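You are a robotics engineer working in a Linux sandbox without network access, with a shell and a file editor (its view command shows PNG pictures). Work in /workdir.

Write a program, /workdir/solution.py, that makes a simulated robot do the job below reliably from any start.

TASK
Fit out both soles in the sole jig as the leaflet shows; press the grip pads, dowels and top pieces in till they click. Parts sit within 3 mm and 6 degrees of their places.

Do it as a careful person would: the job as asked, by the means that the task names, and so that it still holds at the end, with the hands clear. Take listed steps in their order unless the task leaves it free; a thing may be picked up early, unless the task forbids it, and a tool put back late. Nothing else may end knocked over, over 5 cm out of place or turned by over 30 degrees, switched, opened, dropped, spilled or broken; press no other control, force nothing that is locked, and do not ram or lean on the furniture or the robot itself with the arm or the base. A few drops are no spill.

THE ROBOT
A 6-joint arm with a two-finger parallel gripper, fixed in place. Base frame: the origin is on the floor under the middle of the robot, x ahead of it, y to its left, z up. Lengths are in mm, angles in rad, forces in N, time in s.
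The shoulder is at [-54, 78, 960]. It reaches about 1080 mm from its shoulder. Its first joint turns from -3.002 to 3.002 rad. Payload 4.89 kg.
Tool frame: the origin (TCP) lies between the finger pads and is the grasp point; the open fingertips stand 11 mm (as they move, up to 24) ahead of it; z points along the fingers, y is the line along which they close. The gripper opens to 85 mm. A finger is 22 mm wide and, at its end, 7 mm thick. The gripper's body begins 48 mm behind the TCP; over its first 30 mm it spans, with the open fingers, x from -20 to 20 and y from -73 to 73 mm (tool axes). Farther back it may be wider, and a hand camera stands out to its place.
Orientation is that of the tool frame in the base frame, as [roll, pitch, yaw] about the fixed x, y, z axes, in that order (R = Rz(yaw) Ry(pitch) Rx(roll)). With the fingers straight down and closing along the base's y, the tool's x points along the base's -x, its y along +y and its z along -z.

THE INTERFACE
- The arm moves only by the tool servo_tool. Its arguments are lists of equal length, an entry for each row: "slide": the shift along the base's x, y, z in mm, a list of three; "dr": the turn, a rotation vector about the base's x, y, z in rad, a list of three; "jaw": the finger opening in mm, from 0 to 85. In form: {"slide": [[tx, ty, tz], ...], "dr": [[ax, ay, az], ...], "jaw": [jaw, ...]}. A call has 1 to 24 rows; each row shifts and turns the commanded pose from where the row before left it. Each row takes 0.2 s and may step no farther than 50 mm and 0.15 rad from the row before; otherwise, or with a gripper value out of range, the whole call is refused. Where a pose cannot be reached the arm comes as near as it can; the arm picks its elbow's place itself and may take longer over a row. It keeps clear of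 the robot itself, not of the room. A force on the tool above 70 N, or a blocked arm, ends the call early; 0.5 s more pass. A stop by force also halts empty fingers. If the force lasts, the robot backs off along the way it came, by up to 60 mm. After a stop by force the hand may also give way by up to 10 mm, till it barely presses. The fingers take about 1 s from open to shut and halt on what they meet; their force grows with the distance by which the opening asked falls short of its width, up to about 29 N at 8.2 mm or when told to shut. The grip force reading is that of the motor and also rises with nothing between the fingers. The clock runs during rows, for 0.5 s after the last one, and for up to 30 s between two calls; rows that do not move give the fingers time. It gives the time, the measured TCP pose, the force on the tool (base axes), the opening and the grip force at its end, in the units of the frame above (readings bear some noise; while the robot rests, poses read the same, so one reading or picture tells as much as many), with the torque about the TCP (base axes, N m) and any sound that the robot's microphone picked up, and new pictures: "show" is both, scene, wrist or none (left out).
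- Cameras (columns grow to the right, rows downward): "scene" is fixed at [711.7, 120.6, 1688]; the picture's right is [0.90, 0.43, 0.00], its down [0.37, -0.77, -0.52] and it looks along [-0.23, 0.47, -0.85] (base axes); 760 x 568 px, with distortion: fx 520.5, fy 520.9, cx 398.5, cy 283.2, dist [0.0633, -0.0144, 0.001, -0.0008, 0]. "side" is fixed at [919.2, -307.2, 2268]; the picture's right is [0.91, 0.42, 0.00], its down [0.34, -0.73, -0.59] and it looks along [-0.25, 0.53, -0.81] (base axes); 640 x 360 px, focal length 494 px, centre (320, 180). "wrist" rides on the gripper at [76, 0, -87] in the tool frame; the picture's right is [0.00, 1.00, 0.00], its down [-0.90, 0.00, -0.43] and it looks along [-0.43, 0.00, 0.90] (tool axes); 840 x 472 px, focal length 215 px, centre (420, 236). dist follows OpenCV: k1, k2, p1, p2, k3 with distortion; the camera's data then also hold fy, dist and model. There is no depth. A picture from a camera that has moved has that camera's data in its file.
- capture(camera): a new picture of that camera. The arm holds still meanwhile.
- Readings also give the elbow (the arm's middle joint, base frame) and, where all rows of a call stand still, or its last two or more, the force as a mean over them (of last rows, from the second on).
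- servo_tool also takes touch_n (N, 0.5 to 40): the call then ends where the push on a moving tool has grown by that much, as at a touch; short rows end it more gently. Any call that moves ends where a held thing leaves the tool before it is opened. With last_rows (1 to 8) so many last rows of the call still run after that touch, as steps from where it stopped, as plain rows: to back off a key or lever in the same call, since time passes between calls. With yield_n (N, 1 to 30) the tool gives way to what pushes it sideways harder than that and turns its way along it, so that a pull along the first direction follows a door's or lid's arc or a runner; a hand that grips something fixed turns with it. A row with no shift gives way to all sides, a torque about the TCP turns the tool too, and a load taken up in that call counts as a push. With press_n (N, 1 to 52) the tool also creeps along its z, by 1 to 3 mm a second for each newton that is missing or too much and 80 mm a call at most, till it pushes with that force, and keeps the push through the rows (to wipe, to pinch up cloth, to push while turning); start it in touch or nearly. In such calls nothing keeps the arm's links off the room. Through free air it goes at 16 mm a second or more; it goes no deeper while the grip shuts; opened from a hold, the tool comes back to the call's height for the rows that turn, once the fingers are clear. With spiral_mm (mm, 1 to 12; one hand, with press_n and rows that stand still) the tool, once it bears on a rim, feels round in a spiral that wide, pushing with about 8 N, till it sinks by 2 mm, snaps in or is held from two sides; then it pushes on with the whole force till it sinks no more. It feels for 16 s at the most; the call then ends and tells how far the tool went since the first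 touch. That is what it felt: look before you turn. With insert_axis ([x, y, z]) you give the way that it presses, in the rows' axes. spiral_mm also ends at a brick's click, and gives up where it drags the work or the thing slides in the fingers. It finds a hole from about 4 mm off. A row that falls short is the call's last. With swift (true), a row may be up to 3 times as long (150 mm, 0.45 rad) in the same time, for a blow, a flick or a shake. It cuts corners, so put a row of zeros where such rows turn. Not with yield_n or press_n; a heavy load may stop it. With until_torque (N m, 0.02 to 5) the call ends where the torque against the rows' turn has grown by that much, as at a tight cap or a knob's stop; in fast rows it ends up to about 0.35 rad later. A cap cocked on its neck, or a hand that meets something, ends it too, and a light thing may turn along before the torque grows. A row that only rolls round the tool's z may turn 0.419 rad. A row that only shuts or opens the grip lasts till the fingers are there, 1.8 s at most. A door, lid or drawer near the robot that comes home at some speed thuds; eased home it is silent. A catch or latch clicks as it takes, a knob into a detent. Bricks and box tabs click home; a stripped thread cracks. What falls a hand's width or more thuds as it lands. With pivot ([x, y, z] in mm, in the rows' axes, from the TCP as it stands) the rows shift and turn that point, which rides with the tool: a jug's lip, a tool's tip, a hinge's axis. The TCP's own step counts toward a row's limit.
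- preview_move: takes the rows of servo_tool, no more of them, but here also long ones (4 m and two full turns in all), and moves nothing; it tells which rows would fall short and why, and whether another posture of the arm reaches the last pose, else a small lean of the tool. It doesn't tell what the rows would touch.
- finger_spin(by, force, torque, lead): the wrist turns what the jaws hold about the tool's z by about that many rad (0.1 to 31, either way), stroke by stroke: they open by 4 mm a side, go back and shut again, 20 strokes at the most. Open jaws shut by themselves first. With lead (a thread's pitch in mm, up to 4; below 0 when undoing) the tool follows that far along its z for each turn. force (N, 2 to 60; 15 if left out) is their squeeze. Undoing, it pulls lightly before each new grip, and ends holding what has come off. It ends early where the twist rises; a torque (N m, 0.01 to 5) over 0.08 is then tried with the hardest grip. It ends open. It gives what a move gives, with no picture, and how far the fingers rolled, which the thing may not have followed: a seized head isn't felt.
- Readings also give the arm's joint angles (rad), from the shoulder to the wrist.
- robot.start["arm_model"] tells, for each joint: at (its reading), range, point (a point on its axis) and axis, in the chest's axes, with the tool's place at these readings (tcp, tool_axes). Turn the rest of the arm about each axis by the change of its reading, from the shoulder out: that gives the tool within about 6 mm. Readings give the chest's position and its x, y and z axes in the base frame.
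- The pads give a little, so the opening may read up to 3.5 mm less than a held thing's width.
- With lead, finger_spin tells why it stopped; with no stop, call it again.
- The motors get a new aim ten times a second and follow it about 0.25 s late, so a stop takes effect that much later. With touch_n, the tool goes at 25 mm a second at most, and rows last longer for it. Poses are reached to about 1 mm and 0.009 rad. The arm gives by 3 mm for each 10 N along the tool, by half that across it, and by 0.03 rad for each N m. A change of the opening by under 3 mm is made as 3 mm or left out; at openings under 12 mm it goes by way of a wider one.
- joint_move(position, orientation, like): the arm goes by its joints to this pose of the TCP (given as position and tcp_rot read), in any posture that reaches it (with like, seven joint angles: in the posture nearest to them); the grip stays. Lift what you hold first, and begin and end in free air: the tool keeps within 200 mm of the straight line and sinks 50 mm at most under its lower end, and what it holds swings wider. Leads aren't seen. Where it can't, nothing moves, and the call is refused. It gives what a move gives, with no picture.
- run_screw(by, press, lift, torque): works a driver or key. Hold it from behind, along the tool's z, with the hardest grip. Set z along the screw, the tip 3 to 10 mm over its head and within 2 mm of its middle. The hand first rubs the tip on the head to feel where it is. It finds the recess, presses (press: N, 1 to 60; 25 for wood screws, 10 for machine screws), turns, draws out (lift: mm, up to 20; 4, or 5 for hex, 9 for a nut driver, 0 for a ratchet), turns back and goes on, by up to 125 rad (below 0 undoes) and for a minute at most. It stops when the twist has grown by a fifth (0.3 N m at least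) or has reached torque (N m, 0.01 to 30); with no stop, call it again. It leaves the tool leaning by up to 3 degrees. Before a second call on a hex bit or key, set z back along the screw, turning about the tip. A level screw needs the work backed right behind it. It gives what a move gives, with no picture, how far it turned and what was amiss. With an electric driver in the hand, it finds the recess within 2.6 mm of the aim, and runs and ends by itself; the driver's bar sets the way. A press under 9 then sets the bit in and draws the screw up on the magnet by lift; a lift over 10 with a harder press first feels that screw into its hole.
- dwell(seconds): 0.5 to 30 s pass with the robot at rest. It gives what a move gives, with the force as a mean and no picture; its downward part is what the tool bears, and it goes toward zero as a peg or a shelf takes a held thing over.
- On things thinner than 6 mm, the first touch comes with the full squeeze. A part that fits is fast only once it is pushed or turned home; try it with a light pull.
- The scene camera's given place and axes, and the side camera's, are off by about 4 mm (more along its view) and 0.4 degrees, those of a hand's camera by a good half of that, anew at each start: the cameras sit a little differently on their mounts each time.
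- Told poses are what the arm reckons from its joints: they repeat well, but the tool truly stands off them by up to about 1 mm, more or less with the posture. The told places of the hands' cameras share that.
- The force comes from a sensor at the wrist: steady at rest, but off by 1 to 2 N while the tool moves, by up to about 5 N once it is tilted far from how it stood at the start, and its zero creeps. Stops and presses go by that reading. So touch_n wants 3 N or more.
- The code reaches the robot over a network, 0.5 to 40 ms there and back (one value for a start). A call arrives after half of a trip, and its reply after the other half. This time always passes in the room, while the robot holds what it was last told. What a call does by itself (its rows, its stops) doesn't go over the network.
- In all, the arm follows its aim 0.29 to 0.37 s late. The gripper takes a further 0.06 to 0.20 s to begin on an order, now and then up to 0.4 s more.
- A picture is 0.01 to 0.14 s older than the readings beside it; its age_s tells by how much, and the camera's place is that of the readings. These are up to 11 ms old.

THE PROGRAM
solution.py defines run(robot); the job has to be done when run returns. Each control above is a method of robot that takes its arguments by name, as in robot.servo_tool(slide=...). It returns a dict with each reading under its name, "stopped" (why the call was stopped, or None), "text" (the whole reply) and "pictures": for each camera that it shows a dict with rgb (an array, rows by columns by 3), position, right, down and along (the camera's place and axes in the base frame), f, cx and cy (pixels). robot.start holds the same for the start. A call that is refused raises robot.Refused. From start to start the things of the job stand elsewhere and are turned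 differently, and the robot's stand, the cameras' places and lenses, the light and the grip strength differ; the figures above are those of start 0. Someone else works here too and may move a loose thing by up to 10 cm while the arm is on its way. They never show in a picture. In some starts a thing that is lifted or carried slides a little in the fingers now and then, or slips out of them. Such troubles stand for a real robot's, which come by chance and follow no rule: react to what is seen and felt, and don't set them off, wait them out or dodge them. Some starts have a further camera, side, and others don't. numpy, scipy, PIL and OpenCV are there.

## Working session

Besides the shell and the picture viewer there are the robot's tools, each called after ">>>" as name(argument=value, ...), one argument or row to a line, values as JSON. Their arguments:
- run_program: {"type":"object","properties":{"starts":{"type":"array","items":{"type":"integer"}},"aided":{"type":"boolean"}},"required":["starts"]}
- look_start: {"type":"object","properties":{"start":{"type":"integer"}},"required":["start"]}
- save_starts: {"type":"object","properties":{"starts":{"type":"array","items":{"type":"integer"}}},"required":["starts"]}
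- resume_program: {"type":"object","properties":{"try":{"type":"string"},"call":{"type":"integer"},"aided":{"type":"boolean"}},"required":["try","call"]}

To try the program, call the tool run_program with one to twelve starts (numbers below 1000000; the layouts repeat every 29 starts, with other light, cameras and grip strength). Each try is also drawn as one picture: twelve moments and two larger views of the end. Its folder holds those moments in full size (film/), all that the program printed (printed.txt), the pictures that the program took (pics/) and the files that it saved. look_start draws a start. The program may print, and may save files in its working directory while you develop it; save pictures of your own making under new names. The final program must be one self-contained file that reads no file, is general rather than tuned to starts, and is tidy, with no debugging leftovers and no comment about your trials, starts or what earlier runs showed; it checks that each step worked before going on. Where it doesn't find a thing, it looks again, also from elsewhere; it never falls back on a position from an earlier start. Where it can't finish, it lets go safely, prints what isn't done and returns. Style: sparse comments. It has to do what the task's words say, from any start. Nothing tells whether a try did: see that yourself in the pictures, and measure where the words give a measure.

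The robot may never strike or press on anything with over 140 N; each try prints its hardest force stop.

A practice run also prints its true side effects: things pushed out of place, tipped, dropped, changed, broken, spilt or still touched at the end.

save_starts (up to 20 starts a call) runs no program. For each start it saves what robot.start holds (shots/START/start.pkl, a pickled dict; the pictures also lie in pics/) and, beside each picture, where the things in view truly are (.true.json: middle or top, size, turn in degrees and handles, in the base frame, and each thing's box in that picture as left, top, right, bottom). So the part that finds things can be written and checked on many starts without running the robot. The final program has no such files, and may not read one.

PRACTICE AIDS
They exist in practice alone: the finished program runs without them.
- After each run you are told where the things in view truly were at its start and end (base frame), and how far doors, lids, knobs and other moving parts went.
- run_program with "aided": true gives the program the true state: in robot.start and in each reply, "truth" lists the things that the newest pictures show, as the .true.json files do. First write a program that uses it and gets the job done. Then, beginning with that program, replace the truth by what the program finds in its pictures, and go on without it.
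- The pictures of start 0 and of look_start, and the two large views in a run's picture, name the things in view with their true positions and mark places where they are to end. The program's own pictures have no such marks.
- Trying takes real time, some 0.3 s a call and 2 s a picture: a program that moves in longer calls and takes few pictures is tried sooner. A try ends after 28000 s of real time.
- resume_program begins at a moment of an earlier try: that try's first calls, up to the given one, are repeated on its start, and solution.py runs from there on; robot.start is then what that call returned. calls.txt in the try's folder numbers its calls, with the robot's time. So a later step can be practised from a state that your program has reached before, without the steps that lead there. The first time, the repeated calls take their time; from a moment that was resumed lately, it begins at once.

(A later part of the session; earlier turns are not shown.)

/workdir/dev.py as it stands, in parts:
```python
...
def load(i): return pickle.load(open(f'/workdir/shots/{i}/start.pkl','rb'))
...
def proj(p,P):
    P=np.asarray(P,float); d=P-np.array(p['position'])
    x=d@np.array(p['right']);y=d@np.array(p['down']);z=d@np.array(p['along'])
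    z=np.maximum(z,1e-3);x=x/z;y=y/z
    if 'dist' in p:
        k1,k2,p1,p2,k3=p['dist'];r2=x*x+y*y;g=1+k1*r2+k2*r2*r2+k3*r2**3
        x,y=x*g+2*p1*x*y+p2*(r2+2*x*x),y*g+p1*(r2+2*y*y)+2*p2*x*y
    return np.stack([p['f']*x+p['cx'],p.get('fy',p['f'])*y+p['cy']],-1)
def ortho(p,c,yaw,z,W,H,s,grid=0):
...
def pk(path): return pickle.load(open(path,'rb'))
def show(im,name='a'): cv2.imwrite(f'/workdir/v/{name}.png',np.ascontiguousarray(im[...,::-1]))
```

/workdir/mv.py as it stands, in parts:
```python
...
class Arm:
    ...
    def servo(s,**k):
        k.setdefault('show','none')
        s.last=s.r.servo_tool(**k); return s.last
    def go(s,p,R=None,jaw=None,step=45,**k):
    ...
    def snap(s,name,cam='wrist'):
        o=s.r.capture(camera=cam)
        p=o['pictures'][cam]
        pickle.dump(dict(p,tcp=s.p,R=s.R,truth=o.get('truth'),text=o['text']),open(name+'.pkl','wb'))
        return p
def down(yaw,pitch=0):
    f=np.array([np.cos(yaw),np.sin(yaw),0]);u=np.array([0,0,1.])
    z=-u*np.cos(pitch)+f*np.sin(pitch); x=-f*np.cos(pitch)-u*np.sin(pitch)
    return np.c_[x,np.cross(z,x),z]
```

```bash
cd /workdir; python3 -c "
from dev import *
import glob
np.set_printoptions(precision=3,suppress=True,linewidth=200)
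d='runs/004_start0/'
for n in ['jig0','jig1','jig2','jig4','jigside0','tray0','tray5','tray12','rack0','rack3','jaw70','jaw50','jaw8','jaw0']:
    p=pk(d+n+'.pkl');print(n,p['R'].T@(p['position']-p['tcp']),p['R'].T@p['along'],p['R'].T@p['right'])
y=np.radians(48);c=np.array([681,458.])
def at(u,v): return c+u*np.array([np.cos(y),np.sin(y)])+v*np.array([-np.sin(y),np.cos(y)])
ims=[]
for n,u,v,z in [('tray1',-123,112,766),('tray2',-123,20,766),('tray3',-123,-72,769),('tray5',-41,20,766),('tray9',40,-72,777),('tray10',125,-40,766)]:
    ims.append(ortho(pk(d+n+'.pkl'),at(u,v),y,z,100,90,5,10))
show(np.vstack([np.hstack(ims[:3]),np.hstack(ims[3:])]))
ims=[pk(d+n+'.pkl')['rgb'] for n in ['jigside0','tray14','jaw50','jaw8']]
show(np.vstack([np.hstack(ims[:2]),np.hstack(ims[2:])]),'b')
"
```

```text
jig0 [ 74.956  -0.031 -86.   ] [-0.43  -0.001  0.903] [0.    1.    0.001]
jig1 [ 75.806   0.614 -86.131] [-0.433  0.     0.902] [0.002 1.    0.   ]
jig2 [ 75.645  -0.515 -86.123] [-0.428  0.001  0.904] [0.002 1.    0.   ]
jig4 [ 75.167  -0.091 -86.2  ] [-0.431 -0.001  0.902] [0.001 1.    0.001]
jigside0 [ 75.888  -0.403 -85.705] [-0.432  0.001  0.902] [ 0.002  1.    -0.   ]
tray0 [ 75.118  -0.227 -86.18 ] [-0.431 -0.001  0.902] [0.002 1.    0.003]
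tray5 [ 75.324  -0.237 -86.351] [-0.431 -0.     0.903] [0.002 1.    0.001]
tray12 [ 75.823   0.563 -85.899] [-0.433  0.001  0.901] [ 0.001  1.    -0.001]
rack0 [ 75.252  -0.326 -85.75 ] [-0.43  -0.001  0.903] [0.001 1.    0.002]
rack3 [ 75.093  -0.286 -85.952] [-0.43  -0.001  0.903] [0.002 1.    0.002]
jaw70 [ 75.007  -0.066 -86.05 ] [-0.429 -0.001  0.903] [0.002 1.    0.001]
jaw50 [ 75.007  -0.066 -86.05 ] [-0.429 -0.001  0.903] [0.002 1.    0.001]
jaw8 [ 75.007  -0.066 -86.05 ] [-0.429 -0.001  0.903] [0.002 1.    0.001]
jaw0 [ 75.007  -0.066 -86.05 ] [-0.429 -0.001  0.903] [0.002 1.    0.001]
```

View /workdir/v/a.png

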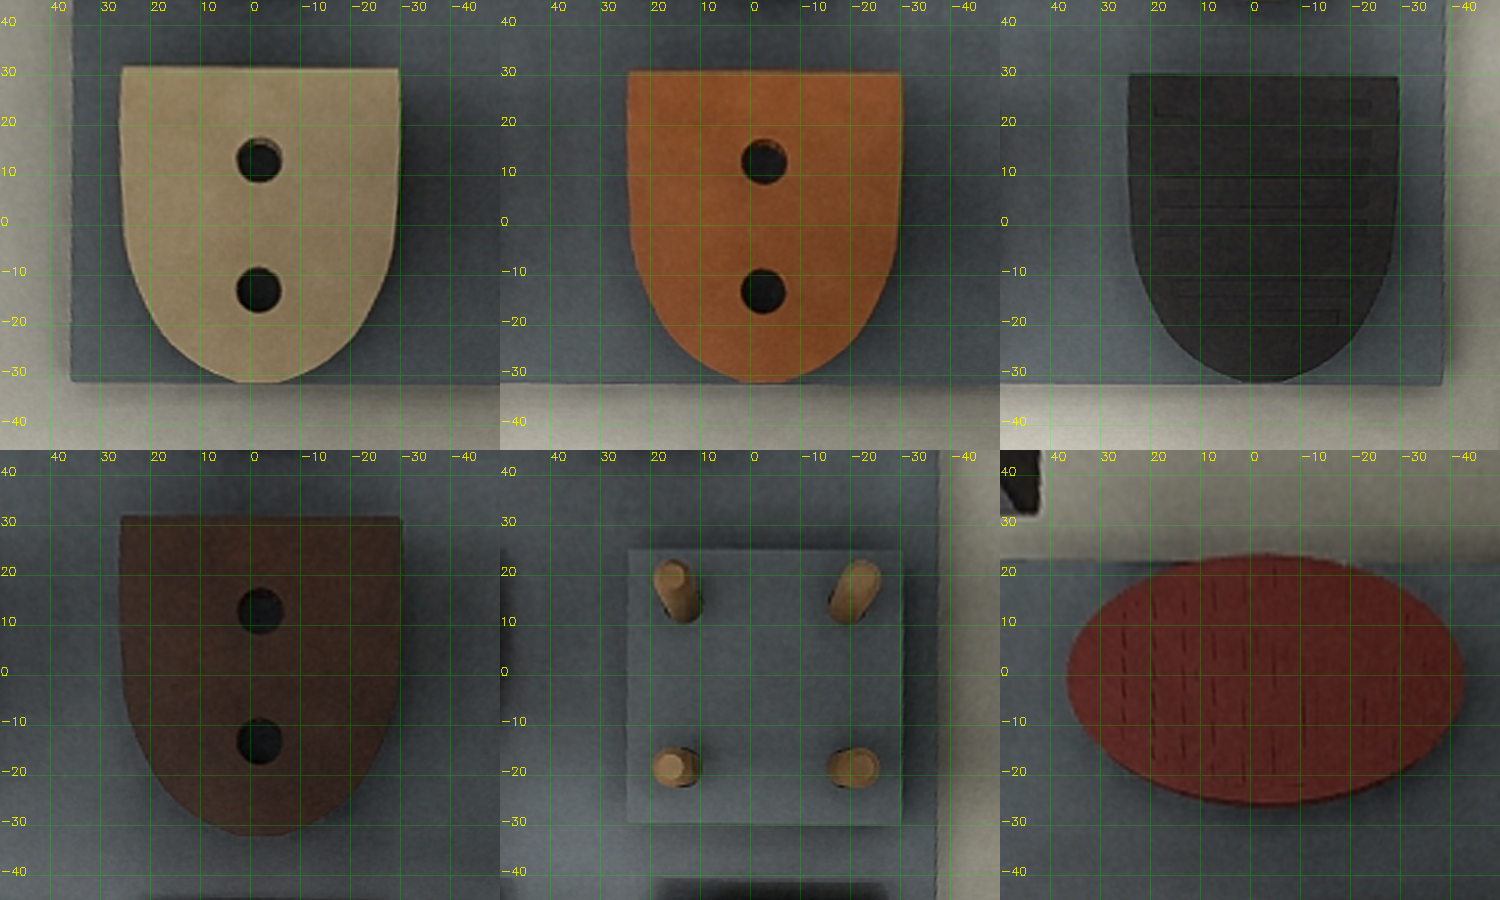

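View /workdir/v/b.png

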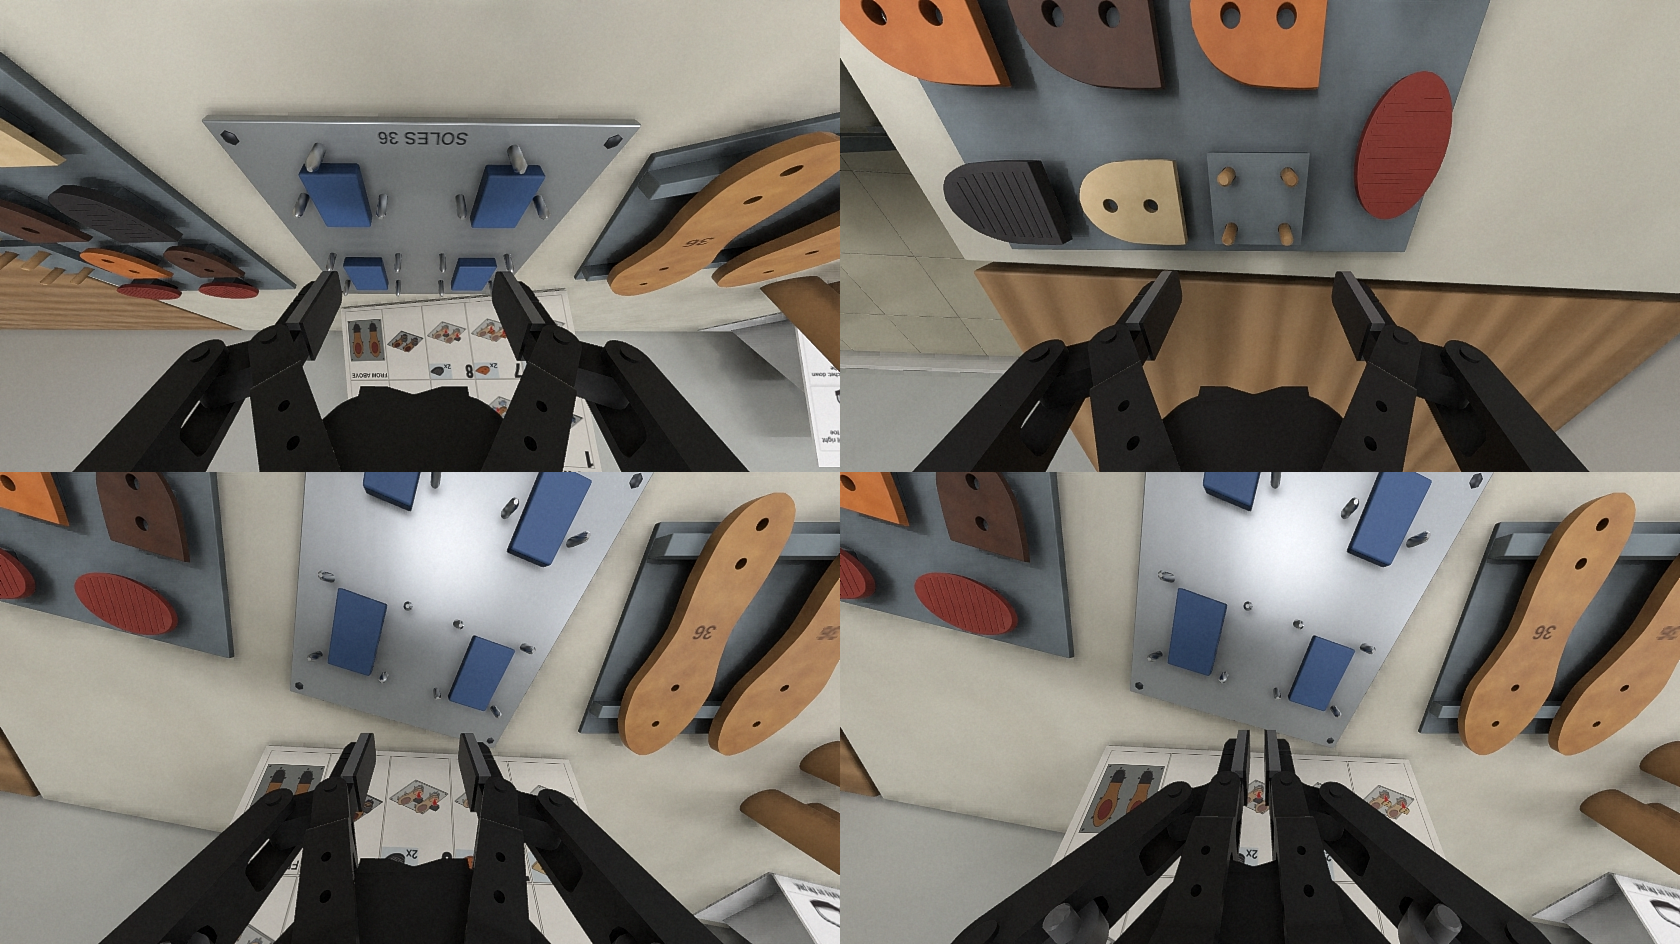

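```bash
cd /workdir; cat > ba.py <<'E'
from dev import *
from scipy.spatial.transform import Rotation as Rot
from scipy.optimize import least_squares
import sys
np.set_printoptions(precision=3,suppress=True,linewidth=200)
def edges(img,uv,n,rad=3.):
    t=np.arange(-rad-1,rad+1.01,.25)
    tg=np.c_[-n[:,1],n[:,0]]
    prof=0
    for k in (-.7,0,.7):
        q=(uv[:,None]+t[None,:,None]*n[:,None]+k*tg[:,None]).astype(np.float32)
        prof=prof+cv2.remap(img,q[...,0],q[...,1],cv2.INTER_CUBIC)/3
    g=np.linalg.norm(prof[:,4:]-prof[:,:-4],axis=2); tt=t[2:-2]
    i=np.clip(g.argmax(1),1,len(tt)-2); r=np.arange(len(i))
    w=np.clip(g-g[r,i][:,None]*.5,0,None)*(abs(tt-tt[i][:,None])<1.6)
    return (w*tt).sum(1)/np.maximum(w.sum(1),1e-6), g[r,i]
def circle(c,r,n=24):
    a=np.arange(n)*2*np.pi/n;N=np.c_[np.cos(a),np.sin(a)];return np.array(c)+r*N,N
def rot(a): return np.array([[np.cos(a),-np.sin(a)],[np.sin(a),np.cos(a)]])
def finger_mask(uv):
    x=abs(uv[:,0]-420);y=uv[:,1]
    return (uv[:,0]>6)&(uv[:,0]<834)&(y>6)&((y<258)|((x<62)&(y<378))|((x>125)&(y<258+(x-125)*.6)&(y<466)))
def corrected(p,he,src='cam'):
    q=dict(p)
    if src=='cam':
        C=np.c_[p['right'],p['down'],p['along']];U,_,V=np.linalg.svd(C);C=U@V;o=np.array(p['position'])
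    else:
        C=p['R']@np.array([[0,1,0],[-.9026,0,-.4305],[-.4305,0,.9026]]).T;o=p['tcp']+p['R']@[75.5,0,-86]
    q['position']=o+C@he[:3];C=C@Rot.from_rotvec(he[3:6]).as_matrix()
    q['right'],q['down'],q['along']=C.T
    if len(he)>6:q['f']=p['f']*(1+he[6])
    return q
if __name__=='__main__':
    d='runs/004_start0/'
    pics=[pk(d+f'tray{k}.pkl') for k in range(18)]+[pk(d+f'jig{k}.pkl') for k in range(16)]+[pk(d+f'rack{k}.pkl') for k in range(7)]
    for p in pics:p['img']=p['rgb'].astype(np.float32)
    H=[]
    for t in pics[0]['truth']+pics[-7]['truth']:
        R=rot(np.radians(t['yaw']));c=np.array(t['centre'][:2])
        if 'lift' in t['name']: L=[(*(c+R@[s*13,0]),766,4.5) for s in(-1,1)]
        elif 'sole' in t['name']:
            s=1 if 'right' in t['name'] else -1
            L=[(*(c+R@[u,v*s]),772,r) for u,v,r in[(-103.5,0.5,4.2),(-77.5,0.5,4.2),(33,-1.5,3.7),(77,-1.5,3.7)]]
        else: continue
        for l in L:
            if not any(np.hypot(l[0]-h[0],l[1]-h[1])<2 for h in H):H.append(l)
    H0=np.array(H);print(len(H))
    for src in['cam','tcp']:
        H=H0.copy();he=np.array([-1.5,0,0,0,0,0,0.]) if 1 else 0
        for it in range(4):
            obs=[]
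            for k,p in enumerate(pics):
                q=corrected(p,he,src)
                for j,h in enumerate(H):
                    P,N=circle(h[:2],h[3]);P=np.c_[P,np.full(len(P),h[2])]
                    v=h[:3]-q['position']
                    if np.hypot(v[0],v[1])>-v[2]*.8:continue
                    uv=proj(q,P)
                    if not finger_mask(uv).all():continue
                    c=proj(q,h[None,:3])[0];sh=np.zeros(2)
                    T=np.roll(uv,-1,0)-np.roll(uv,1,0);n=np.c_[T[:,1],-T[:,0]];n/=np.linalg.norm(n,axis=1)[:,None]
                    n*=np.sign(((uv-c)*n).sum(1))[:,None]
                    e,g=edges(p['img'],uv,n,3 if it<2 else 2)
                    A=np.c_[n,np.ones(len(n))];w=np.ones(len(n))
                    for _ in range(5):
                        x=np.linalg.lstsq(A*w[:,None],e*w,rcond=None)[0];r=e-A@x;w=1/np.sqrt(1+(r/.3)**2)
                    if it>1 and np.median(abs(r))>.2:continue
                    obs.append((k,j,*(c+x[:2]),x[2]*np.linalg.norm(v)/215))
            obs=np.array(obs);K=obs[:,0].astype(int);J=obs[:,1].astype(int)
            def res(x):
                HH=H0[:,:3].copy();HH[:,:2]+=x[7:].reshape(-1,2);out=np.zeros((len(obs),2))
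                for k in set(K):
                    m=K==k;out[m]=proj(corrected(pics[k],x[:7],src),HH[J[m]])-obs[m,2:4]
                return np.r_[out.ravel(),x[7:]*.01,x[6]*1e4]
            s=least_squares(res,np.r_[he,(H-H0)[:,:2].ravel()],loss='soft_l1',f_scale=.3,x_scale=np.r_[1,1,1,.01,.01,.01,.01,np.ones(2*len(H))])
            he=s.x[:7];H[:,:2]=H0[:,:2]+s.x[7:].reshape(-1,2)
            r=s.fun[:2*len(obs)].reshape(-1,2)
            print(src,len(obs),he[:3],he[3:]*1e3,'rms',r.std(0),np.median(abs(r)))
        print('per view',[(k,*r[K==k].mean(0).round(2).tolist()) for k in sorted(set(K.tolist()))])
        print('within',np.vstack([r[K==k]-r[K==k].mean(0) for k in set(K)]).std(0))
        print((H-H0)[:,:2].T, [round(np.median(obs[J==j,4])+H0[j,3],2) for j in range(len(H))])
        print(np.linalg.norm(np.diff(H[:,:2],axis=0),axis=1))
        np.save('he_'+src,he)
E
time python3 ba.py
```

```text
20
cam 108 [-0.935  0.417  0.309] [0.812 5.371 5.813 0.   ] rms [1.299 0.826] 0.5218432291939479
cam 109 [ 0.84   0.114 -0.166] [-1.238  4.038  1.424  0.   ] rms [0.985 0.821] 0.2488828006182331
cam 88 [ 1.486 -0.202 -0.481] [-2.945  2.544 -0.879 -0.001] rms [0.448 0.334] 0.196995314732618
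cam 101 [ 1.379 -0.274 -0.481] [-3.163  3.167 -1.031  0.   ] rms [0.427 0.314] 0.18531329398943797
per view [(0, 0.4, -0.02), (1, -0.53, 0.01), (2, 0.82, 0.05), (3, 0.02, 0.13), (4, 0.08, -1.05), (5, -0.34, 0.06), (6, -0.47, 0.06), (7, -0.06, -0.54), (8, 0.33, 0.08), (9, 0.41, 0.09), (10, -0.61, 0.58), (11, -0.06, 0.23), (12, 0.36, 0.65), (13, -1.26, -0.04), (14, 1.06, -0.08), (15, -0.5, -0.17), (16, 0.01, -0.07), (17, -0.37, 0.08), (34, -0.07, 0.2), (35, -0.05, -0.29), (37, -0.21, -0.1), (38, 0.11, -0.1), (39, -0.06, -0.11), (40, 0.18, 0.17)]
within [0.189 0.145]
[[ 1.012  1.148  1.712  1.67   0.02   0.208 -0.172 -0.076  0.034  0.31   0.041  0.001 -0.152 -0.059 -0.164 -0.15   0.255  0.312 -0.06   0.045]
 [-0.76  -0.72  -0.136 -0.15   0.52   0.598 -0.701 -0.698  0.281  0.038  0.094  0.11   0.897  1.192  0.128 -0.079 -0.383 -0.396 -0.458 -0.474]] [np.float64(4.01), np.float64(3.97), np.float64(3.68), np.float64(3.77), np.float64(4.66), np.float64(4.68), np.float64(4.56), np.float64(4.56), np.float64(4.59), np.float64(4.63), np.float64(4.0), np.float64(4.0), np.float64(3.84), np.float64(3.98), np.float64(4.65), np.float64(4.71), np.float64(4.59), np.float64(4.59), np.float64(4.59), np.float64(4.6)]
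[ 26.098 111.29   43.969 638.714  26.184 142.004  26.067 165.775  26.006 705.117  25.997 111.142  44.305 641.811  25.856 213.449  26.028 141.965  26.059]
tcp 108 [ 0.252  0.051 -0.292] [-0.731  1.533  1.268 -0.   ] rms [1.226 0.736] 0.4988403213147734
tcp 110 [ 1.393 -0.436 -0.61 ] [-2.744  2.553 -0.949  0.001] rms [0.687 0.516] 0.21347240871574513
tcp 96 [ 1.698 -0.524 -0.628] [-3.154  1.932 -1.887 -0.   ] rms [0.358 0.234] 0.17322304696989477
tcp 105 [ 1.606 -0.521 -0.604] [-3.078  2.288 -1.797 -0.   ] rms [0.36  0.234] 0.15855881147467699
per view [(0, 0.29, 0.04), (1, -0.19, 0.05), (2, 0.73, 0.29), (3, -0.1, -0.19), (4, -0.33, -0.35), (5, -0.16, -0.11), (6, -0.61, 0.16), (7, 0.15, -0.49), (8, 0.4, 0.0), (9, 0.19, 0.26), (10, -0.37, 0.27), (11, -0.22, 0.08), (12, 0.46, 0.44), (13, -0.92, -0.12), (14, 0.86, -0.13), (15, 0.14, 0.61), (16, -0.02, -0.05), (17, -0.07, 0.07), (34, -0.15, 0.09), (35, -0.21, -0.29), (36, 1.13, -0.01), (37, -0.21, 0.08), (38, -0.07, 0.03), (39, -0.07, -0.08), (40, 0.23, -0.1)]
within [0.16  0.129]
[[ 0.242  0.322  0.946  0.909 -1.03  -0.868 -1.171 -1.044 -0.783 -0.543 -0.614 -0.649 -0.696 -0.693 -0.888 -0.886 -0.727 -0.677 -1.068 -0.939]
 [-0.947 -0.999 -0.429 -0.294  0.494  0.455 -0.661 -0.726 -0.003 -0.081  0.208  0.181  0.819  1.011 -0.056 -0.238 -0.434 -0.466 -0.524 -0.594]] [np.float64(4.08), np.float64(4.11), np.float64(3.85), np.float64(3.77), np.float64(4.65), np.float64(4.67), np.float64(4.56), np.float64(4.56), np.float64(4.59), np.float64(4.58), np.float64(4.0), np.float64(4.0), np.float64(3.83), np.float64(3.97), np.float64(4.65), np.float64(4.71), np.float64(4.59), np.float64(4.58), np.float64(4.6), np.float64(4.6)]
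[ 25.991 111.304  44.104 638.454  26.079 141.903  26.037 165.859  26.104 705.058  25.96  111.06   44.173 641.75   25.866 213.272  26.009 141.983  26.034]
real	0m6.102s
user	0m9.573s
sys	0m0.465s
```

```bash
cd /workdir; cat mv.py > solution.py; cat >> solution.py <<'E'
def run(robot):
    a=Arm(robot)
    y=np.radians(48);R=down(y);k=[0]
    def rec(tag):
        p=a.snap(f's{k[0]}');k[0]+=1
        print(k[0]-1,tag,a.last['time_s'],a.p,np.round(Rot.from_matrix(a.R@R.T).as_rotvec()*1e3,1),p['position'],p['age_s'],a.last['ft_force'])
    def mv(d,w=(0,0,0),n=1,z=0):
        a.servo(slide=[list(np.array(d)/n)]*n+[[0,0,0]]*z,dr=[list(np.array(w)/n)]*n+[[0,0,0]]*z,jaw=[85]*(n+z));rec(str((d,w,n,z)))
    a.go([640,440,950],R)
    a.go([640,440,820],R);rec('go')
    mv((0,0,0));mv((0,0,0));mv((0,0,0))
    for d in [.2,.2,.2,.5,.5,-.2,-.2,-.5,-1,1]: mv((d,0,0))
    for d in [.2,.2,.5,.5,-.2,-.5,-1]: mv((0,d,0))
    for d in [.003,.003,.01,-.003,-.01]: mv((0,0,0),(0,0,d))
    mv((45,0,0));mv((0,0,0));mv((-45,0,0));mv((0,0,0));mv((0,45,0),z=2);mv((0,0,0));mv((0,-45,0),z=2);mv((0,0,0))
    mv((0,0,30),z=2);mv((0,0,-30),z=2);mv((0,0,-10),z=2)
    a.last=robot.dwell(seconds=3);rec('dwell')
E
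```

```text
(no output)
```

>>> run_program(
  starts=[0],
)

```text
start 0: the program ran to its end; ended at 45 s after 77 calls; force stops 0; side effects: none; picture: runs/005_start0/film.png
truly, at the start (base frame, mm): left sole middle [239.0, 892.0, 767.0], turned 63.0 degrees; dark heel lift middle [639.0, 440.0, 763.0], turned 48.0 degrees; pale heel lift middle [516.0, 442.0, 763.0], turned 48.0 degrees; tan heel lift middle [694.0, 501.0, 763.0], turned 48.0 degrees; right sole middle [134.0, 945.0, 767.0], turned 63.0 degrees; dark heel lift middle [626.0, 563.0, 763.0], turned 48.0 degrees; pale heel lift middle [707.0, 379.0, 763.0], turned 48.0 degrees; tan heel lift middle [584.0, 380.0, 763.0], turned 48.0 degrees; heel dowel middle [735.0, 438.0, 763.0], turned -42.0 degrees; heel dowel middle [761.0, 466.0, 763.0], turned -42.0 degrees; rubber top piece middle [652.0, 318.0, 764.0], turned 48.0 degrees; grip pad middle [706.0, 604.0, 760.0], turned -42.0 degrees; heel dowel middle [763.0, 412.0, 763.0], turned -42.0 degrees; heel dowel middle [789.0, 440.0, 763.0], turned -42.0 degrees; rubber top piece middle [571.0, 502.0, 764.0], turned 48.0 degrees; grip pad middle [795.0, 523.0, 760.0], turned -42.0 degrees
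truly, at the end (base frame, mm): left sole middle [239.0, 892.0, 767.0], turned 63.0 degrees; dark heel lift middle [639.0, 440.0, 763.0], turned 48.0 degrees; pale heel lift middle [516.0, 442.0, 763.0], turned 48.0 degrees; tan heel lift middle [694.0, 501.0, 763.0], turned 48.0 degrees; right sole middle [134.0, 945.0, 767.0], turned 63.0 degrees; dark heel lift middle [626.0, 563.0, 763.0], turned 48.0 degrees; pale heel lift middle [707.0, 379.0, 763.0], turned 48.0 degrees; tan heel lift middle [584.0, 380.0, 763.0], turned 48.0 degrees; heel dowel middle [735.0, 438.0, 763.0], turned -42.0 degrees; heel dowel middle [761.0, 466.0, 763.0], turned -42.0 degrees; rubber top piece middle [652.0, 318.0, 764.0], turned 48.0 degrees; grip pad middle [706.0, 604.0, 760.0], turned -42.0 degrees; heel dowel middle [763.0, 412.0, 763.0], turned -42.0 degrees; heel dowel middle [789.0, 440.0, 763.0], turned -42.0 degrees; rubber top piece middle [571.0, 502.0, 764.0], turned 48.0 degrees; grip pad middle [795.0, 523.0, 760.0], turned -42.0 degrees
5.2 905.8] 0.103 [-0.3, 0.2, 0.4]
17 ((0, 0.5, 0), (0, 0, 0), 1, 0) 20.6 [640.5 441.1 819.8] [ 1.9 -0.9 -2.2] [590.  385.2 905.7] 0.116 [-0.2, 0.4, 0.3]
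18 ((0, -0.2, 0), (0, 0, 0), 1, 0) 21.6 [640.5 441.1 819.8] [ 1.9 -0.9 -2.2] [590.  385.2 905.7] 0.109 [-0.6, 0.1, 0.1]
19 ((0, -0.5, 0), (0, 0, 0), 1, 0) 22.5 [640.5 441.1 819.8] [ 1.9 -0.9 -2.2] [590.  385.2 905.7] 0.122 [-0.4, 0.3, 0.3]
20 ((0, -1, 0), (0, 0, 0), 1, 0) 23.5 [641.  440.1 819.7] [ 1.9 -0.9 -2.2] [590.5 384.3 905.8] 0.091 [-0.2, 0.4, -0.2]
21 ((0, 0, 0), (0, 0, 0.003), 1, 0) 24.5 [640.9 440.1 819.8] [ 1.1 -1.8  6.8] [591.  384.  905.8] 0.094 [0.0, 0.2, 0.2]
22 ((0, 0, 0), (0, 0, 0.003), 1, 0) 25.5 [640.9 440.1 819.7] [ 1.1 -1.8  6.8] [590.9 384.  905.8] 0.107 [0.2, 0.5, 0.4]
23 ((0, 0, 0), (0, 0, 0.01), 1, 0) 26.4 [640.9 440.1 819.8] [ 1.8 -1.  15.8] [591.2 383.5 905.6] 0.11 [-0.2, 0.6, 0.4]
24 ((0, 0, 0), (0, 0, -0.003), 1, 0) 27.4 [640.9 440.1 819.8] [ 1.8 -1.  15.8] [591.2 383.5 905.6] 0.089 [0.0, 0.2, 0.5]
25 ((0, 0, 0), (0, 0, -0.01), 1, 0) 28.4 [640.9 440.1 819.8] [ 1.2 -1.6  6.8] [590.9 383.8 905.7] 0.116 [0.2, 0.4, 0.2]
26 ((45, 0, 0), (0, 0, 0), 1, 0) 29.4 [685.8 439.6 819.8] [1.1 1.2 6.8] [636.1 383.4 906. ] 0.119 [-0.4, 0.4, 0.1]
27 ((0, 0, 0), (0, 0, 0), 1, 0) 30.3 [685.8 439.6 819.8] [ 1.2 -1.6  6.8] [635.8 383.1 905.7] 0.098 [-0.6, 0.3, 0.1]
28 ((-45, 0, 0), (0, 0, 0), 1, 0) 31.3 [641.  439.5 819.9] [ 2.7 -4.5  6.8] [590.9 383.1 905.5] 0.091 [-0.3, 0.3, 0.4]
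29 ((0, 0, 0), (0, 0, 0), 1, 0) 32.3 [640.8 439.5 819.7] [ 1.1 -1.8  6.8] [591.1 383.2 905.6] 0.104 [0.0, 0.2, 0.2]
30 ((0, 45, 0), (0, 0, 0), 1, 2) 33.6 [640.8 484.8 819.8] [ 1.1 -1.8  6.8] [590.9 428.5 905.7] 0.107 [-0.4, 0.2, -0.1]
31 ((0, 0, 0), (0, 0, 0), 1, 0) 34.6 [640.8 484.7 819.8] [ 1.1 -1.8  6.8] [590.9 428.4 905.8] 0.11 [-0.1, 0.0, -0.2]
32 ((0, -45, 0), (0, 0, 0), 1, 2) 36.0 [640.7 439.9 819.9] [ 1.1 -1.8  6.8] [590.7 383.5 906.1] 0.089 [-0.2, 0.7, 0.0]
33 ((0, 0, 0), (0, 0, 0), 1, 0) 37.0 [640.7 440.  819.8] [ 1.1 -1.8  6.8] [590.7 383.7 906.1] 0.116 [-0.4, 0.4, 0.4]
34 ((0, 0, 30), (0, 0, 0), 1, 2) 38.3 [640.2 440.2 850.1] [ 1.1 -1.8  6.8] [590.6 383.6 935.8] 0.095 [-0.3, 0.3, -0.4]
35 ((0, 0, -30), (0, 0, 0), 1, 2) 39.7 [640.5 439.9 820.1] [ 1.1 -1.8  6.8] [590.7 383.5 906. ] 0.098 [-0.4, 0.4, 0.2]
36 ((0, 0, -10), (0, 0, 0), 1, 2) 41.1 [640.5 440.  809.3] [ 1.1 -1.8  6.8] [590.8 383.7 895.7] 0.1 [-0.5, 0.1, 0.5]
37 dwell 44.6 [640.5 440.  809.4] [ 1.1 -1.8  6.8] [590.8 383.7 895.8] 0.102 [-0.4, 0.4, 0.3]
```

```bash
cd /workdir; cat > an.py <<'E'
from ba import *
d='runs/005_start0/'
L=open(d+'printed.txt').read().strip().split('\n')
he=np.load('he_cam.npy')
H=[]
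for c in [(639,440),(584,380),(694,501),(707,379),(516,442),(626,563)]:
    for s in(-1,1):H.append([*(np.array(c)+rot(np.radians(48))@[13*s,0]),766])
H=np.array(H)
def centres(p,q):
    out={}
    img=p['rgb'].astype(np.float32)
    for j,h in enumerate(H):
        P,N=circle(h[:2],4.6);P=np.c_[P,np.full(len(P),766.)];uv=proj(q,P)
        if not finger_mask(uv).all() or np.linalg.norm(h[:2]-q['position'][:2])>110:continue
        c=proj(q,h[None])[0]
        T=np.roll(uv,-1,0)-np.roll(uv,1,0);n=np.c_[T[:,1],-T[:,0]];n/=np.linalg.norm(n,axis=1)[:,None];n*=np.sign(((uv-c)*n).sum(1))[:,None]
        for rad in(3,2):
            e,g=edges(img,uv,n,rad);A=np.c_[n,np.ones(len(n))];w=np.ones(len(n))
            for _ in range(5):
                x=np.linalg.lstsq(A*w[:,None],e*w,rcond=None)[0];r=e-A@x;w=1/np.sqrt(1+(r/.3)**2)
            uv=uv+x[:2];c=c+x[:2]
        out[j]=c
    return out
ref={}
for k in range(38):
    p=pk(d+f's{k}.pkl');o=[]
    C=centres(p,corrected(p,he))
    for src in['cam','tcp']:
        q=corrected(p,he,src);W={j:onz(q,c,766)[0,:2] for j,c in C.items()}
        ref.setdefault(src,W)
        o.append(np.median([W[j]-ref[src][j] for j in W if j in ref[src]],0).round(2))
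    print(L[k].split(') 0.')[0][:115].rsplit(' 0.',1)[0],'|',*o)
E
python3 an.py
```

```text
0 go 4.1 [640.6 440.2 819.8] [ 1.9 -0.9 -2.2] [590.3 384.3 905.6] 0.113 [-0.2, | [0. 0.] [0. 0.]
1 ((0, 0, 0), (0, 0, 0), 1, 0) 5.1 [640.6 440.1 819.7] [ 1.9 -0.9 -2.2] [590.2 384.2 905.5] 0.115 [-0.4, 0.1, | [-0.03  0.23] [-0.05  0.15]
2 ((0, 0, 0), (0, 0, 0), 1, 0) 6.0 [640.5 440.2 819.7] [ 1.9 -0.9 -2.2] [590.1 384.3 905.5] 0.095 [-0.3, 0.3, | [-0.15  0.31] [-0.15  0.26]
3 ((0, 0, 0), (0, 0, 0), 1, 0) 7.0 [640.6 440.1 819.7] [ 1.9 -0.9 -2.2] [590.2 384.3 905.5] 0.098 [-0.2, 0.1, | [-0.04  0.35] [-0.05  0.17]
4 ((0.2, 0, 0), (0, 0, 0), 1, 0) 8.0 [640.5 440.2 819.7] [ 1.9 -0.9 -2.2] [590.2 384.3 905.5] 0.101 [-0.1, 0.4, | [-0.05  0.35] [-0.16  0.28]
5 ((0.2, 0, 0), (0, 0, 0), 1, 0) 9.0 [640.5 440.1 819.7] [ 1.9 -0.9 -2.2] [590.2 384.3 905.5] 0.104 [-0.3, 0.2, | [-0.05  0.33] [-0.15  0.17]
6 ((0.2, 0, 0), (0, 0, 0), 1, 0) 9.9 [640.6 440.1 819.7] [ 1.9 -0.9 -2.2] [590.2 384.3 905.5] 0.107 [0.0, 0.2, | [-0.04  0.35] [-0.05  0.18]
7 ((0.5, 0, 0), (0, 0, 0), 1, 0) 10.9 [641.5 440.6 819.6] [ 1.9 -0.9 -2.2] [591.2 384.7 905.4] 0.11 [-0.7, 0.1, | [0.18 0.21] [0.07 0.2 ]
8 ((0.5, 0, 0), (0, 0, 0), 1, 0) 11.9 [641.2 440.4 819.7] [ 1.9 -0.9 -2.2] [590.9 384.5 905.5] 0.113 [-0.5, 0.4, | [0.1  0.15] [-0.05  0.12]
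9 ((-0.2, 0, 0), (0, 0, 0), 1, 0) 12.8 [641.2 440.4 819.7] [ 1.9 -0.9 -2.2] [591.  384.5 905.5] 0.092 [-0.1, | [0.18 0.12] [-0.06  0.08]
10 ((-0.2, 0, 0), (0, 0, 0), 1, 0) 13.8 [641.2 440.4 819.7] [ 1.9 -0.9 -2.2] [591.  384.5 905.5] 0.095 [-0.3, | [0.19 0.11] [-0.05  0.07]
11 ((-0.5, 0, 0), (0, 0, 0), 1, 0) 14.8 [641.2 440.4 819.7] [ 1.9 -0.9 -2.2] [590.9 384.5 905.5] 0.121 [-0.3, | [0.09 0.11] [-0.05  0.08]
12 ((-1, 0, 0), (0, 0, 0), 1, 0) 15.8 [640.3 439.9 819.8] [ 1.9 -0.9 -2.2] [589.9 384.2 905.8] 0.101 [-0.3, 0.4, | [-0.05  0.38] [-0.06  0.07]
13 ((1, 0, 0), (0, 0, 0), 1, 0) 16.7 [641.  440.4 819.7] [ 1.9 -0.9 -2.2] [590.6 384.6 905.6] 0.104 [-0.2, 0.1, | [-0.21  0.28] [-0.15  0.13]
14 ((0, 0.2, 0), (0, 0, 0), 1, 0) 17.7 [640.8 440.3 819.8] [ 1.9 -0.9 -2.2] [590.4 384.5 905.8] 0.107 [-0.4, | [-0.14  0.39] [-0.15  0.17]
15 ((0, 0.2, 0), (0, 0, 0), 1, 0) 18.7 [640.8 440.3 819.8] [ 1.9 -0.9 -2.2] [590.4 384.5 905.7] 0.1 [-0.5, 0.0, | [-0.15  0.42] [-0.15  0.22]
16 ((0, 0.5, 0), (0, 0, 0), 1, 0) 19.6 [640.5 441.1 819.8] [ 1.9 -0.9 -2.2] [590.  385.2 905.8] 0.103 [-0.3, | [-0.06  0.2 ] [0.03 0.09]
17 ((0, 0.5, 0), (0, 0, 0), 1, 0) 20.6 [640.5 441.1 819.8] [ 1.9 -0.9 -2.2] [590.  385.2 905.7] 0.116 [-0.2, | [-0.07  0.19] [0.02 0.12]
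18 ((0, -0.2, 0), (0, 0, 0), 1, 0) 21.6 [640.5 441.1 819.8] [ 1.9 -0.9 -2.2] [590.  385.2 905.7] 0.109 [-0.6, | [-0.07  0.2 ] [0.01 0.12]
19 ((0, -0.5, 0), (0, 0, 0), 1, 0) 22.5 [640.5 441.1 819.8] [ 1.9 -0.9 -2.2] [590.  385.2 905.7] 0.122 [-0.4, | [-0.06  0.16] [0.03 0.08]
20 ((0, -1, 0), (0, 0, 0), 1, 0) 23.5 [641.  440.1 819.7] [ 1.9 -0.9 -2.2] [590.5 384.3 905.8] 0.091 [-0.2, | [-0.05  0.28] [ 0.03 -0.01]
21 ((0, 0, 0), (0, 0, 0.003), 1, 0) 24.5 [640.9 440.1 819.8] [ 1.1 -1.8  6.8] [591.  384.  905.8] 0.094 [0.0, | [-0.08  0.42] [-0.02 -0.03]
22 ((0, 0, 0), (0, 0, 0.003), 1, 0) 25.5 [640.9 440.1 819.7] [ 1.1 -1.8  6.8] [590.9 384.  905.8] 0.107 [0.2, | [-0.19  0.44] [-0.02 -0.05]
23 ((0, 0, 0), (0, 0, 0.01), 1, 0) 26.4 [640.9 440.1 819.8] [ 1.8 -1.  15.8] [591.2 383.5 905.6] 0.11 [-0.2, | [-0.34  0.33] [-0.    0.05]
24 ((0, 0, 0), (0, 0, -0.003), 1, 0) 27.4 [640.9 440.1 819.8] [ 1.8 -1.  15.8] [591.2 383.5 905.6] 0.089 [0.0, | [-0.35  0.26] [-0.01 -0.03]
25 ((0, 0, 0), (0, 0, -0.01), 1, 0) 28.4 [640.9 440.1 819.8] [ 1.2 -1.6  6.8] [590.9 383.8 905.7] 0.116 [0.2, | [-0.15  0.19] [-0.03 -0.06]
26 ((45, 0, 0), (0, 0, 0), 1, 0) 29.4 [685.8 439.6 819.8] [1.1 1.2 6.8] [636.1 383.4 906. ] 0.119 [-0.4, 0.4, | [0.39 0.05] [ 0.39 -0.12]
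27 ((0, 0, 0), (0, 0, 0), 1, 0) 30.3 [685.8 439.6 819.8] [ 1.2 -1.6  6.8] [635.8 383.1 905.7] 0.098 [-0.6, 0.3, | [ 0.06 -0.  ] [0.14 0.03]
28 ((-45, 0, 0), (0, 0, 0), 1, 0) 31.3 [641.  439.5 819.9] [ 2.7 -4.5  6.8] [590.9 383.1 905.5] 0.091 [-0.3, | [-0.46  0.15] [-0.36  0.08]
29 ((0, 0, 0), (0, 0, 0), 1, 0) 32.3 [640.8 439.5 819.7] [ 1.1 -1.8  6.8] [591.1 383.2 905.6] 0.104 [0.0, 0.2, | [-0.01  0.26] [-0.13  0.05]
30 ((0, 45, 0), (0, 0, 0), 1, 2) 33.6 [640.8 484.8 819.8] [ 1.1 -1.8  6.8] [590.9 428.5 905.7] 0.107 [-0.4, | [0.2  0.15] [ 0.17 -0.04]
31 ((0, 0, 0), (0, 0, 0), 1, 0) 34.6 [640.8 484.7 819.8] [ 1.1 -1.8  6.8] [590.9 428.4 905.8] 0.11 [-0.1, | [0.16 0.21] [ 0.1  -0.02]
32 ((0, -45, 0), (0, 0, 0), 1, 2) 36.0 [640.7 439.9 819.9] [ 1.1 -1.8  6.8] [590.7 383.5 906.1] 0.089 [-0.2, | [-0.17  0.31] [-0.05  0.06]
33 ((0, 0, 0), (0, 0, 0), 1, 0) 37.0 [640.7 440.  819.8] [ 1.1 -1.8  6.8] [590.7 383.7 906.1] 0.116 [-0.4, 0.4, | [-0.1   0.36] [ 0.05 -0.  ]
34 ((0, 0, 30), (0, 0, 0), 1, 2) 38.3 [640.2 440.2 850.1] [ 1.1 -1.8  6.8] [590.6 383.6 935.8] 0.095 [-0.3, | [0.07 0.08] [-0.27  0.23]
35 ((0, 0, -30), (0, 0, 0), 1, 2) 39.7 [640.5 439.9 820.1] [ 1.1 -1.8  6.8] [590.7 383.5 906. ] 0.098 [-0.4, | [0.02 0.08] [-0.03 -0.04]
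36 ((0, 0, -10), (0, 0, 0), 1, 2) 41.1 [640.5 440.  809.3] [ 1.1 -1.8  6.8] [590.8 383.7 895.7] 0.1 [-0.5, 0.1, | [-0.01  0.44] [-0.12  0.05]
37 dwell 44.6 [640.5 440.  809.4] [ 1.1 -1.8  6.8] [590.8 383.7 895.8] 0.102 [-0.4, 0.4, | [-0.02  0.46] [-0.15  0.06]
```

```bash
cd /workdir; cat > shapes.py <<'E'
from ba import *
from scipy.ndimage import gaussian_filter1d
d='runs/004_start0/'
he=np.load('he_tcp.npy')
def L(n):
    p=corrected(pk(d+n+'.pkl'),he,'tcp');p['img']=p['rgb'].astype(np.float32);return p
def normals(P):
    T=np.roll(P,-1,0)-np.roll(P,1,0);T/=np.linalg.norm(T,axis=1)[:,None];return np.c_[T[:,1],-T[:,0]]
def meas(q,P,N,z,rad):
    W=np.c_[P,np.full(len(P),float(z))];uv=proj(q,W)
    t=proj(q,W+np.c_[-N[:,1],N[:,0],0*N[:,0]]*.1)-uv;n=np.c_[t[:,1],-t[:,0]];n/=np.linalg.norm(n,axis=1)[:,None]
    s=((proj(q,W+np.c_[N,0*N[:,0]]*.1)-uv)*n).sum(1)*10;n*=np.sign(s)[:,None]
    e,g=edges(q['img'],uv,n,rad);return e/abs(s),g,finger_mask(uv)
def hole(q,c,r,z):
    c=np.array(c,float)
    for rad in(3,2,2):
        P,N=circle(c,r);e,g,ok=meas(q,P,N,z,rad)
        if not ok.all():return None
        A=np.c_[N,np.ones(len(N))];w=np.ones(len(N))
        for _ in range(5):
            x=np.linalg.lstsq(A*w[:,None],e*w,rcond=None)[0];rr=e-A@x;w=1/np.sqrt(1+(rr/.2)**2)
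        c=c+x[:2]
    return c
def rigid(A,B):
    a=A-A.mean(0);b=B-B.mean(0);th=np.arctan2((a[:,0]*b[:,1]-a[:,1]*b[:,0]).sum(),(a*b).sum());return B.mean(0)-rot(th)@A.mean(0),th
if __name__=='__main__':
    views=[L(f'rack{k}') for k in range(7)]
    q=views[0];y=np.radians(63)
    im=ortho(q,(239,892),y,772,110,270,4).astype(float)
    m=((im[...,0]-im[...,2])/(im.sum(2)+20)>.13).astype(np.uint8)
    cs=max(cv2.findContours(m,cv2.RETR_EXTERNAL,cv2.CHAIN_APPROX_NONE)[0],key=len)[:,0].astype(float)
    P=np.c_[135-cs[:,1]/4,55-cs[:,0]/4];P=gaussian_filter1d(P,8,axis=0,mode='wrap')[::10]
    if (P[:,0]*np.roll(P[:,1],-1)-P[:,1]*np.roll(P[:,0],-1)).sum()<0:P=P[::-1]
    HL=np.array([[-103.5,0],[-77.5,0],[33.6,2],[77.7,2]])
    for it in range(4):
        N=normals(P);E=[];HH=[]
        for q in views:
            for c,s in(((239,892),1),((134,945),-1)):
                M=np.array([1,s]);hs=[hole(q,np.array(c)+rot(y)@(h*M-[0,.5*s]),4,772) for h in HL]
                ok=[i for i in range(4) if hs[i] is not None]
                if len(ok)<3:continue
                B=np.array([hs[i] for i in ok]);t,th=rigid(HL[ok]*M,B)
                if len(ok)==4:HH.append((B-t)@rot(th)*M)
                W=t+(P*M)@rot(th).T;NW=(N*M)@rot(th).T
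                e,g,vis=meas(q,W,NW,772,2.5 if it<2 else 1.5)
                face=((q['position'][:2]-W)*NW).sum(1)
                E.append(np.where(vis&(face<3),e,np.nan))
        E=np.array(E);e=np.nanmedian(E,0);print(np.isnan(e).sum(),np.nanstd(e),np.nanmedian(abs(E-e)),np.median(HH,0).ravel())
        good=~np.isnan(e);e=np.interp(np.arange(len(e)),np.where(good)[0],e[good],period=len(e))
        P=P+N*gaussian_filter1d(e,1,mode='wrap')[:,None]
    np.save('sole',P)
    print(P.min(0),P.max(0),P[P[:,0].argmax()],P[~good].round())
    for u in [-122,-120,-115,-110,-100,-90,-80,-70,-60,-50,-40,-30,-20,-10,0,10,20,30,40,50,60,70,80,90,100,110,115,120,122]:
        vs=[]
        for a,b in zip(P,np.roll(P,-1,0)):
            if (a[0]-u)*(b[0]-u)<0:vs.append(a[1]+(b[1]-a[1])*(u-a[0])/(b[0]-a[0]))
        print(u,np.round(sorted(vs),2),round(np.mean(vs),2) if vs else'',round(np.ptp(vs),1) if vs else '')
E
python3 shapes.py 2>&1 | grep -v Warn
```

```text
0 1.3983675599032066 0.08576661783818551 [-103.539   -0.016  -77.533    0.029   33.649    1.958   77.728    2.039]
0 0.10044407003380493 0.0815119577319571 [-103.539   -0.016  -77.533    0.029   33.649    1.958   77.728    2.039]
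0 0.046189080364022736 0.07964133755946802 [-103.539   -0.016  -77.533    0.029   33.649    1.958   77.728    2.039]
0 0.03796003342985535 0.08079949475560946 [-103.539   -0.016  -77.533    0.029   33.649    1.958   77.728    2.039]
[-122.54   -40.027] [122.852  42.58 ] [122.852   7.675] []
-122 [-5.42  5.07] -0.17 10.5
-120 [-10.15  10.08] -0.03 20.2
-115 [-17.32  17.32] -0.0 34.6
-110 [-21.37  21.3 ] -0.03 42.7
-100 [-25.88  25.92] 0.02 51.8
-90 [-27.65  27.7 ] 0.03 55.4
-80 [-28.31  28.24] -0.03 56.6
-70 [-28.48  28.6 ] 0.06 57.1
-60 [-28.24  28.22] -0.01 56.5
-50 [-27.27  27.4 ] 0.07 54.7
-40 [-26.21  26.32] 0.05 52.5
-30 [-25.62  25.76] 0.07 51.4
-20 [-26.12  26.31] 0.1 52.4
-10 [-27.97  28.29] 0.16 56.3
0 [-30.31  30.81] 0.25 61.1
10 [-32.86  33.7 ] 0.42 66.6
20 [-36.13  37.37] 0.62 73.5
30 [-38.95  40.77] 0.91 79.7
40 [-39.96  42.4 ] 1.22 82.4
50 [-39.17  42.56] 1.7 81.7
60 [-37.73  42.18] 2.23 79.9
70 [-35.94  41.63] 2.84 77.6
80 [-32.61  39.69] 3.54 72.3
90 [-27.96  36.63] 4.33 64.6
100 [-22.4   32.63] 5.12 55.0
110 [-14.86  26.85] 5.99 41.7
115 [-9.77 22.74] 6.48 32.5
120 [-2.7  16.45] 6.88 19.1
122 [ 2.08 12.13] 7.1 10.0
```

```bash
cd /workdir; cat > sh2.py <<'E'
from shapes import *
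y=np.radians(45.3);c=np.array([437,723.])
def at(u,v):return c+rot(y)@[u,v]
rows=[]
for names,u,v in[(['jig4','jig11','jig15'],-75,68),(['jig7','jig8','jig14'],70,68),(['jig6','jig9','jig13'],70,-68)]:
    rows.append(np.hstack([ortho(L(n),at(u,v),y,744,110,110,4.5,10) for n in names]))
show(np.vstack(rows))
E
python3 sh2.py
```

```text
(no output)
```

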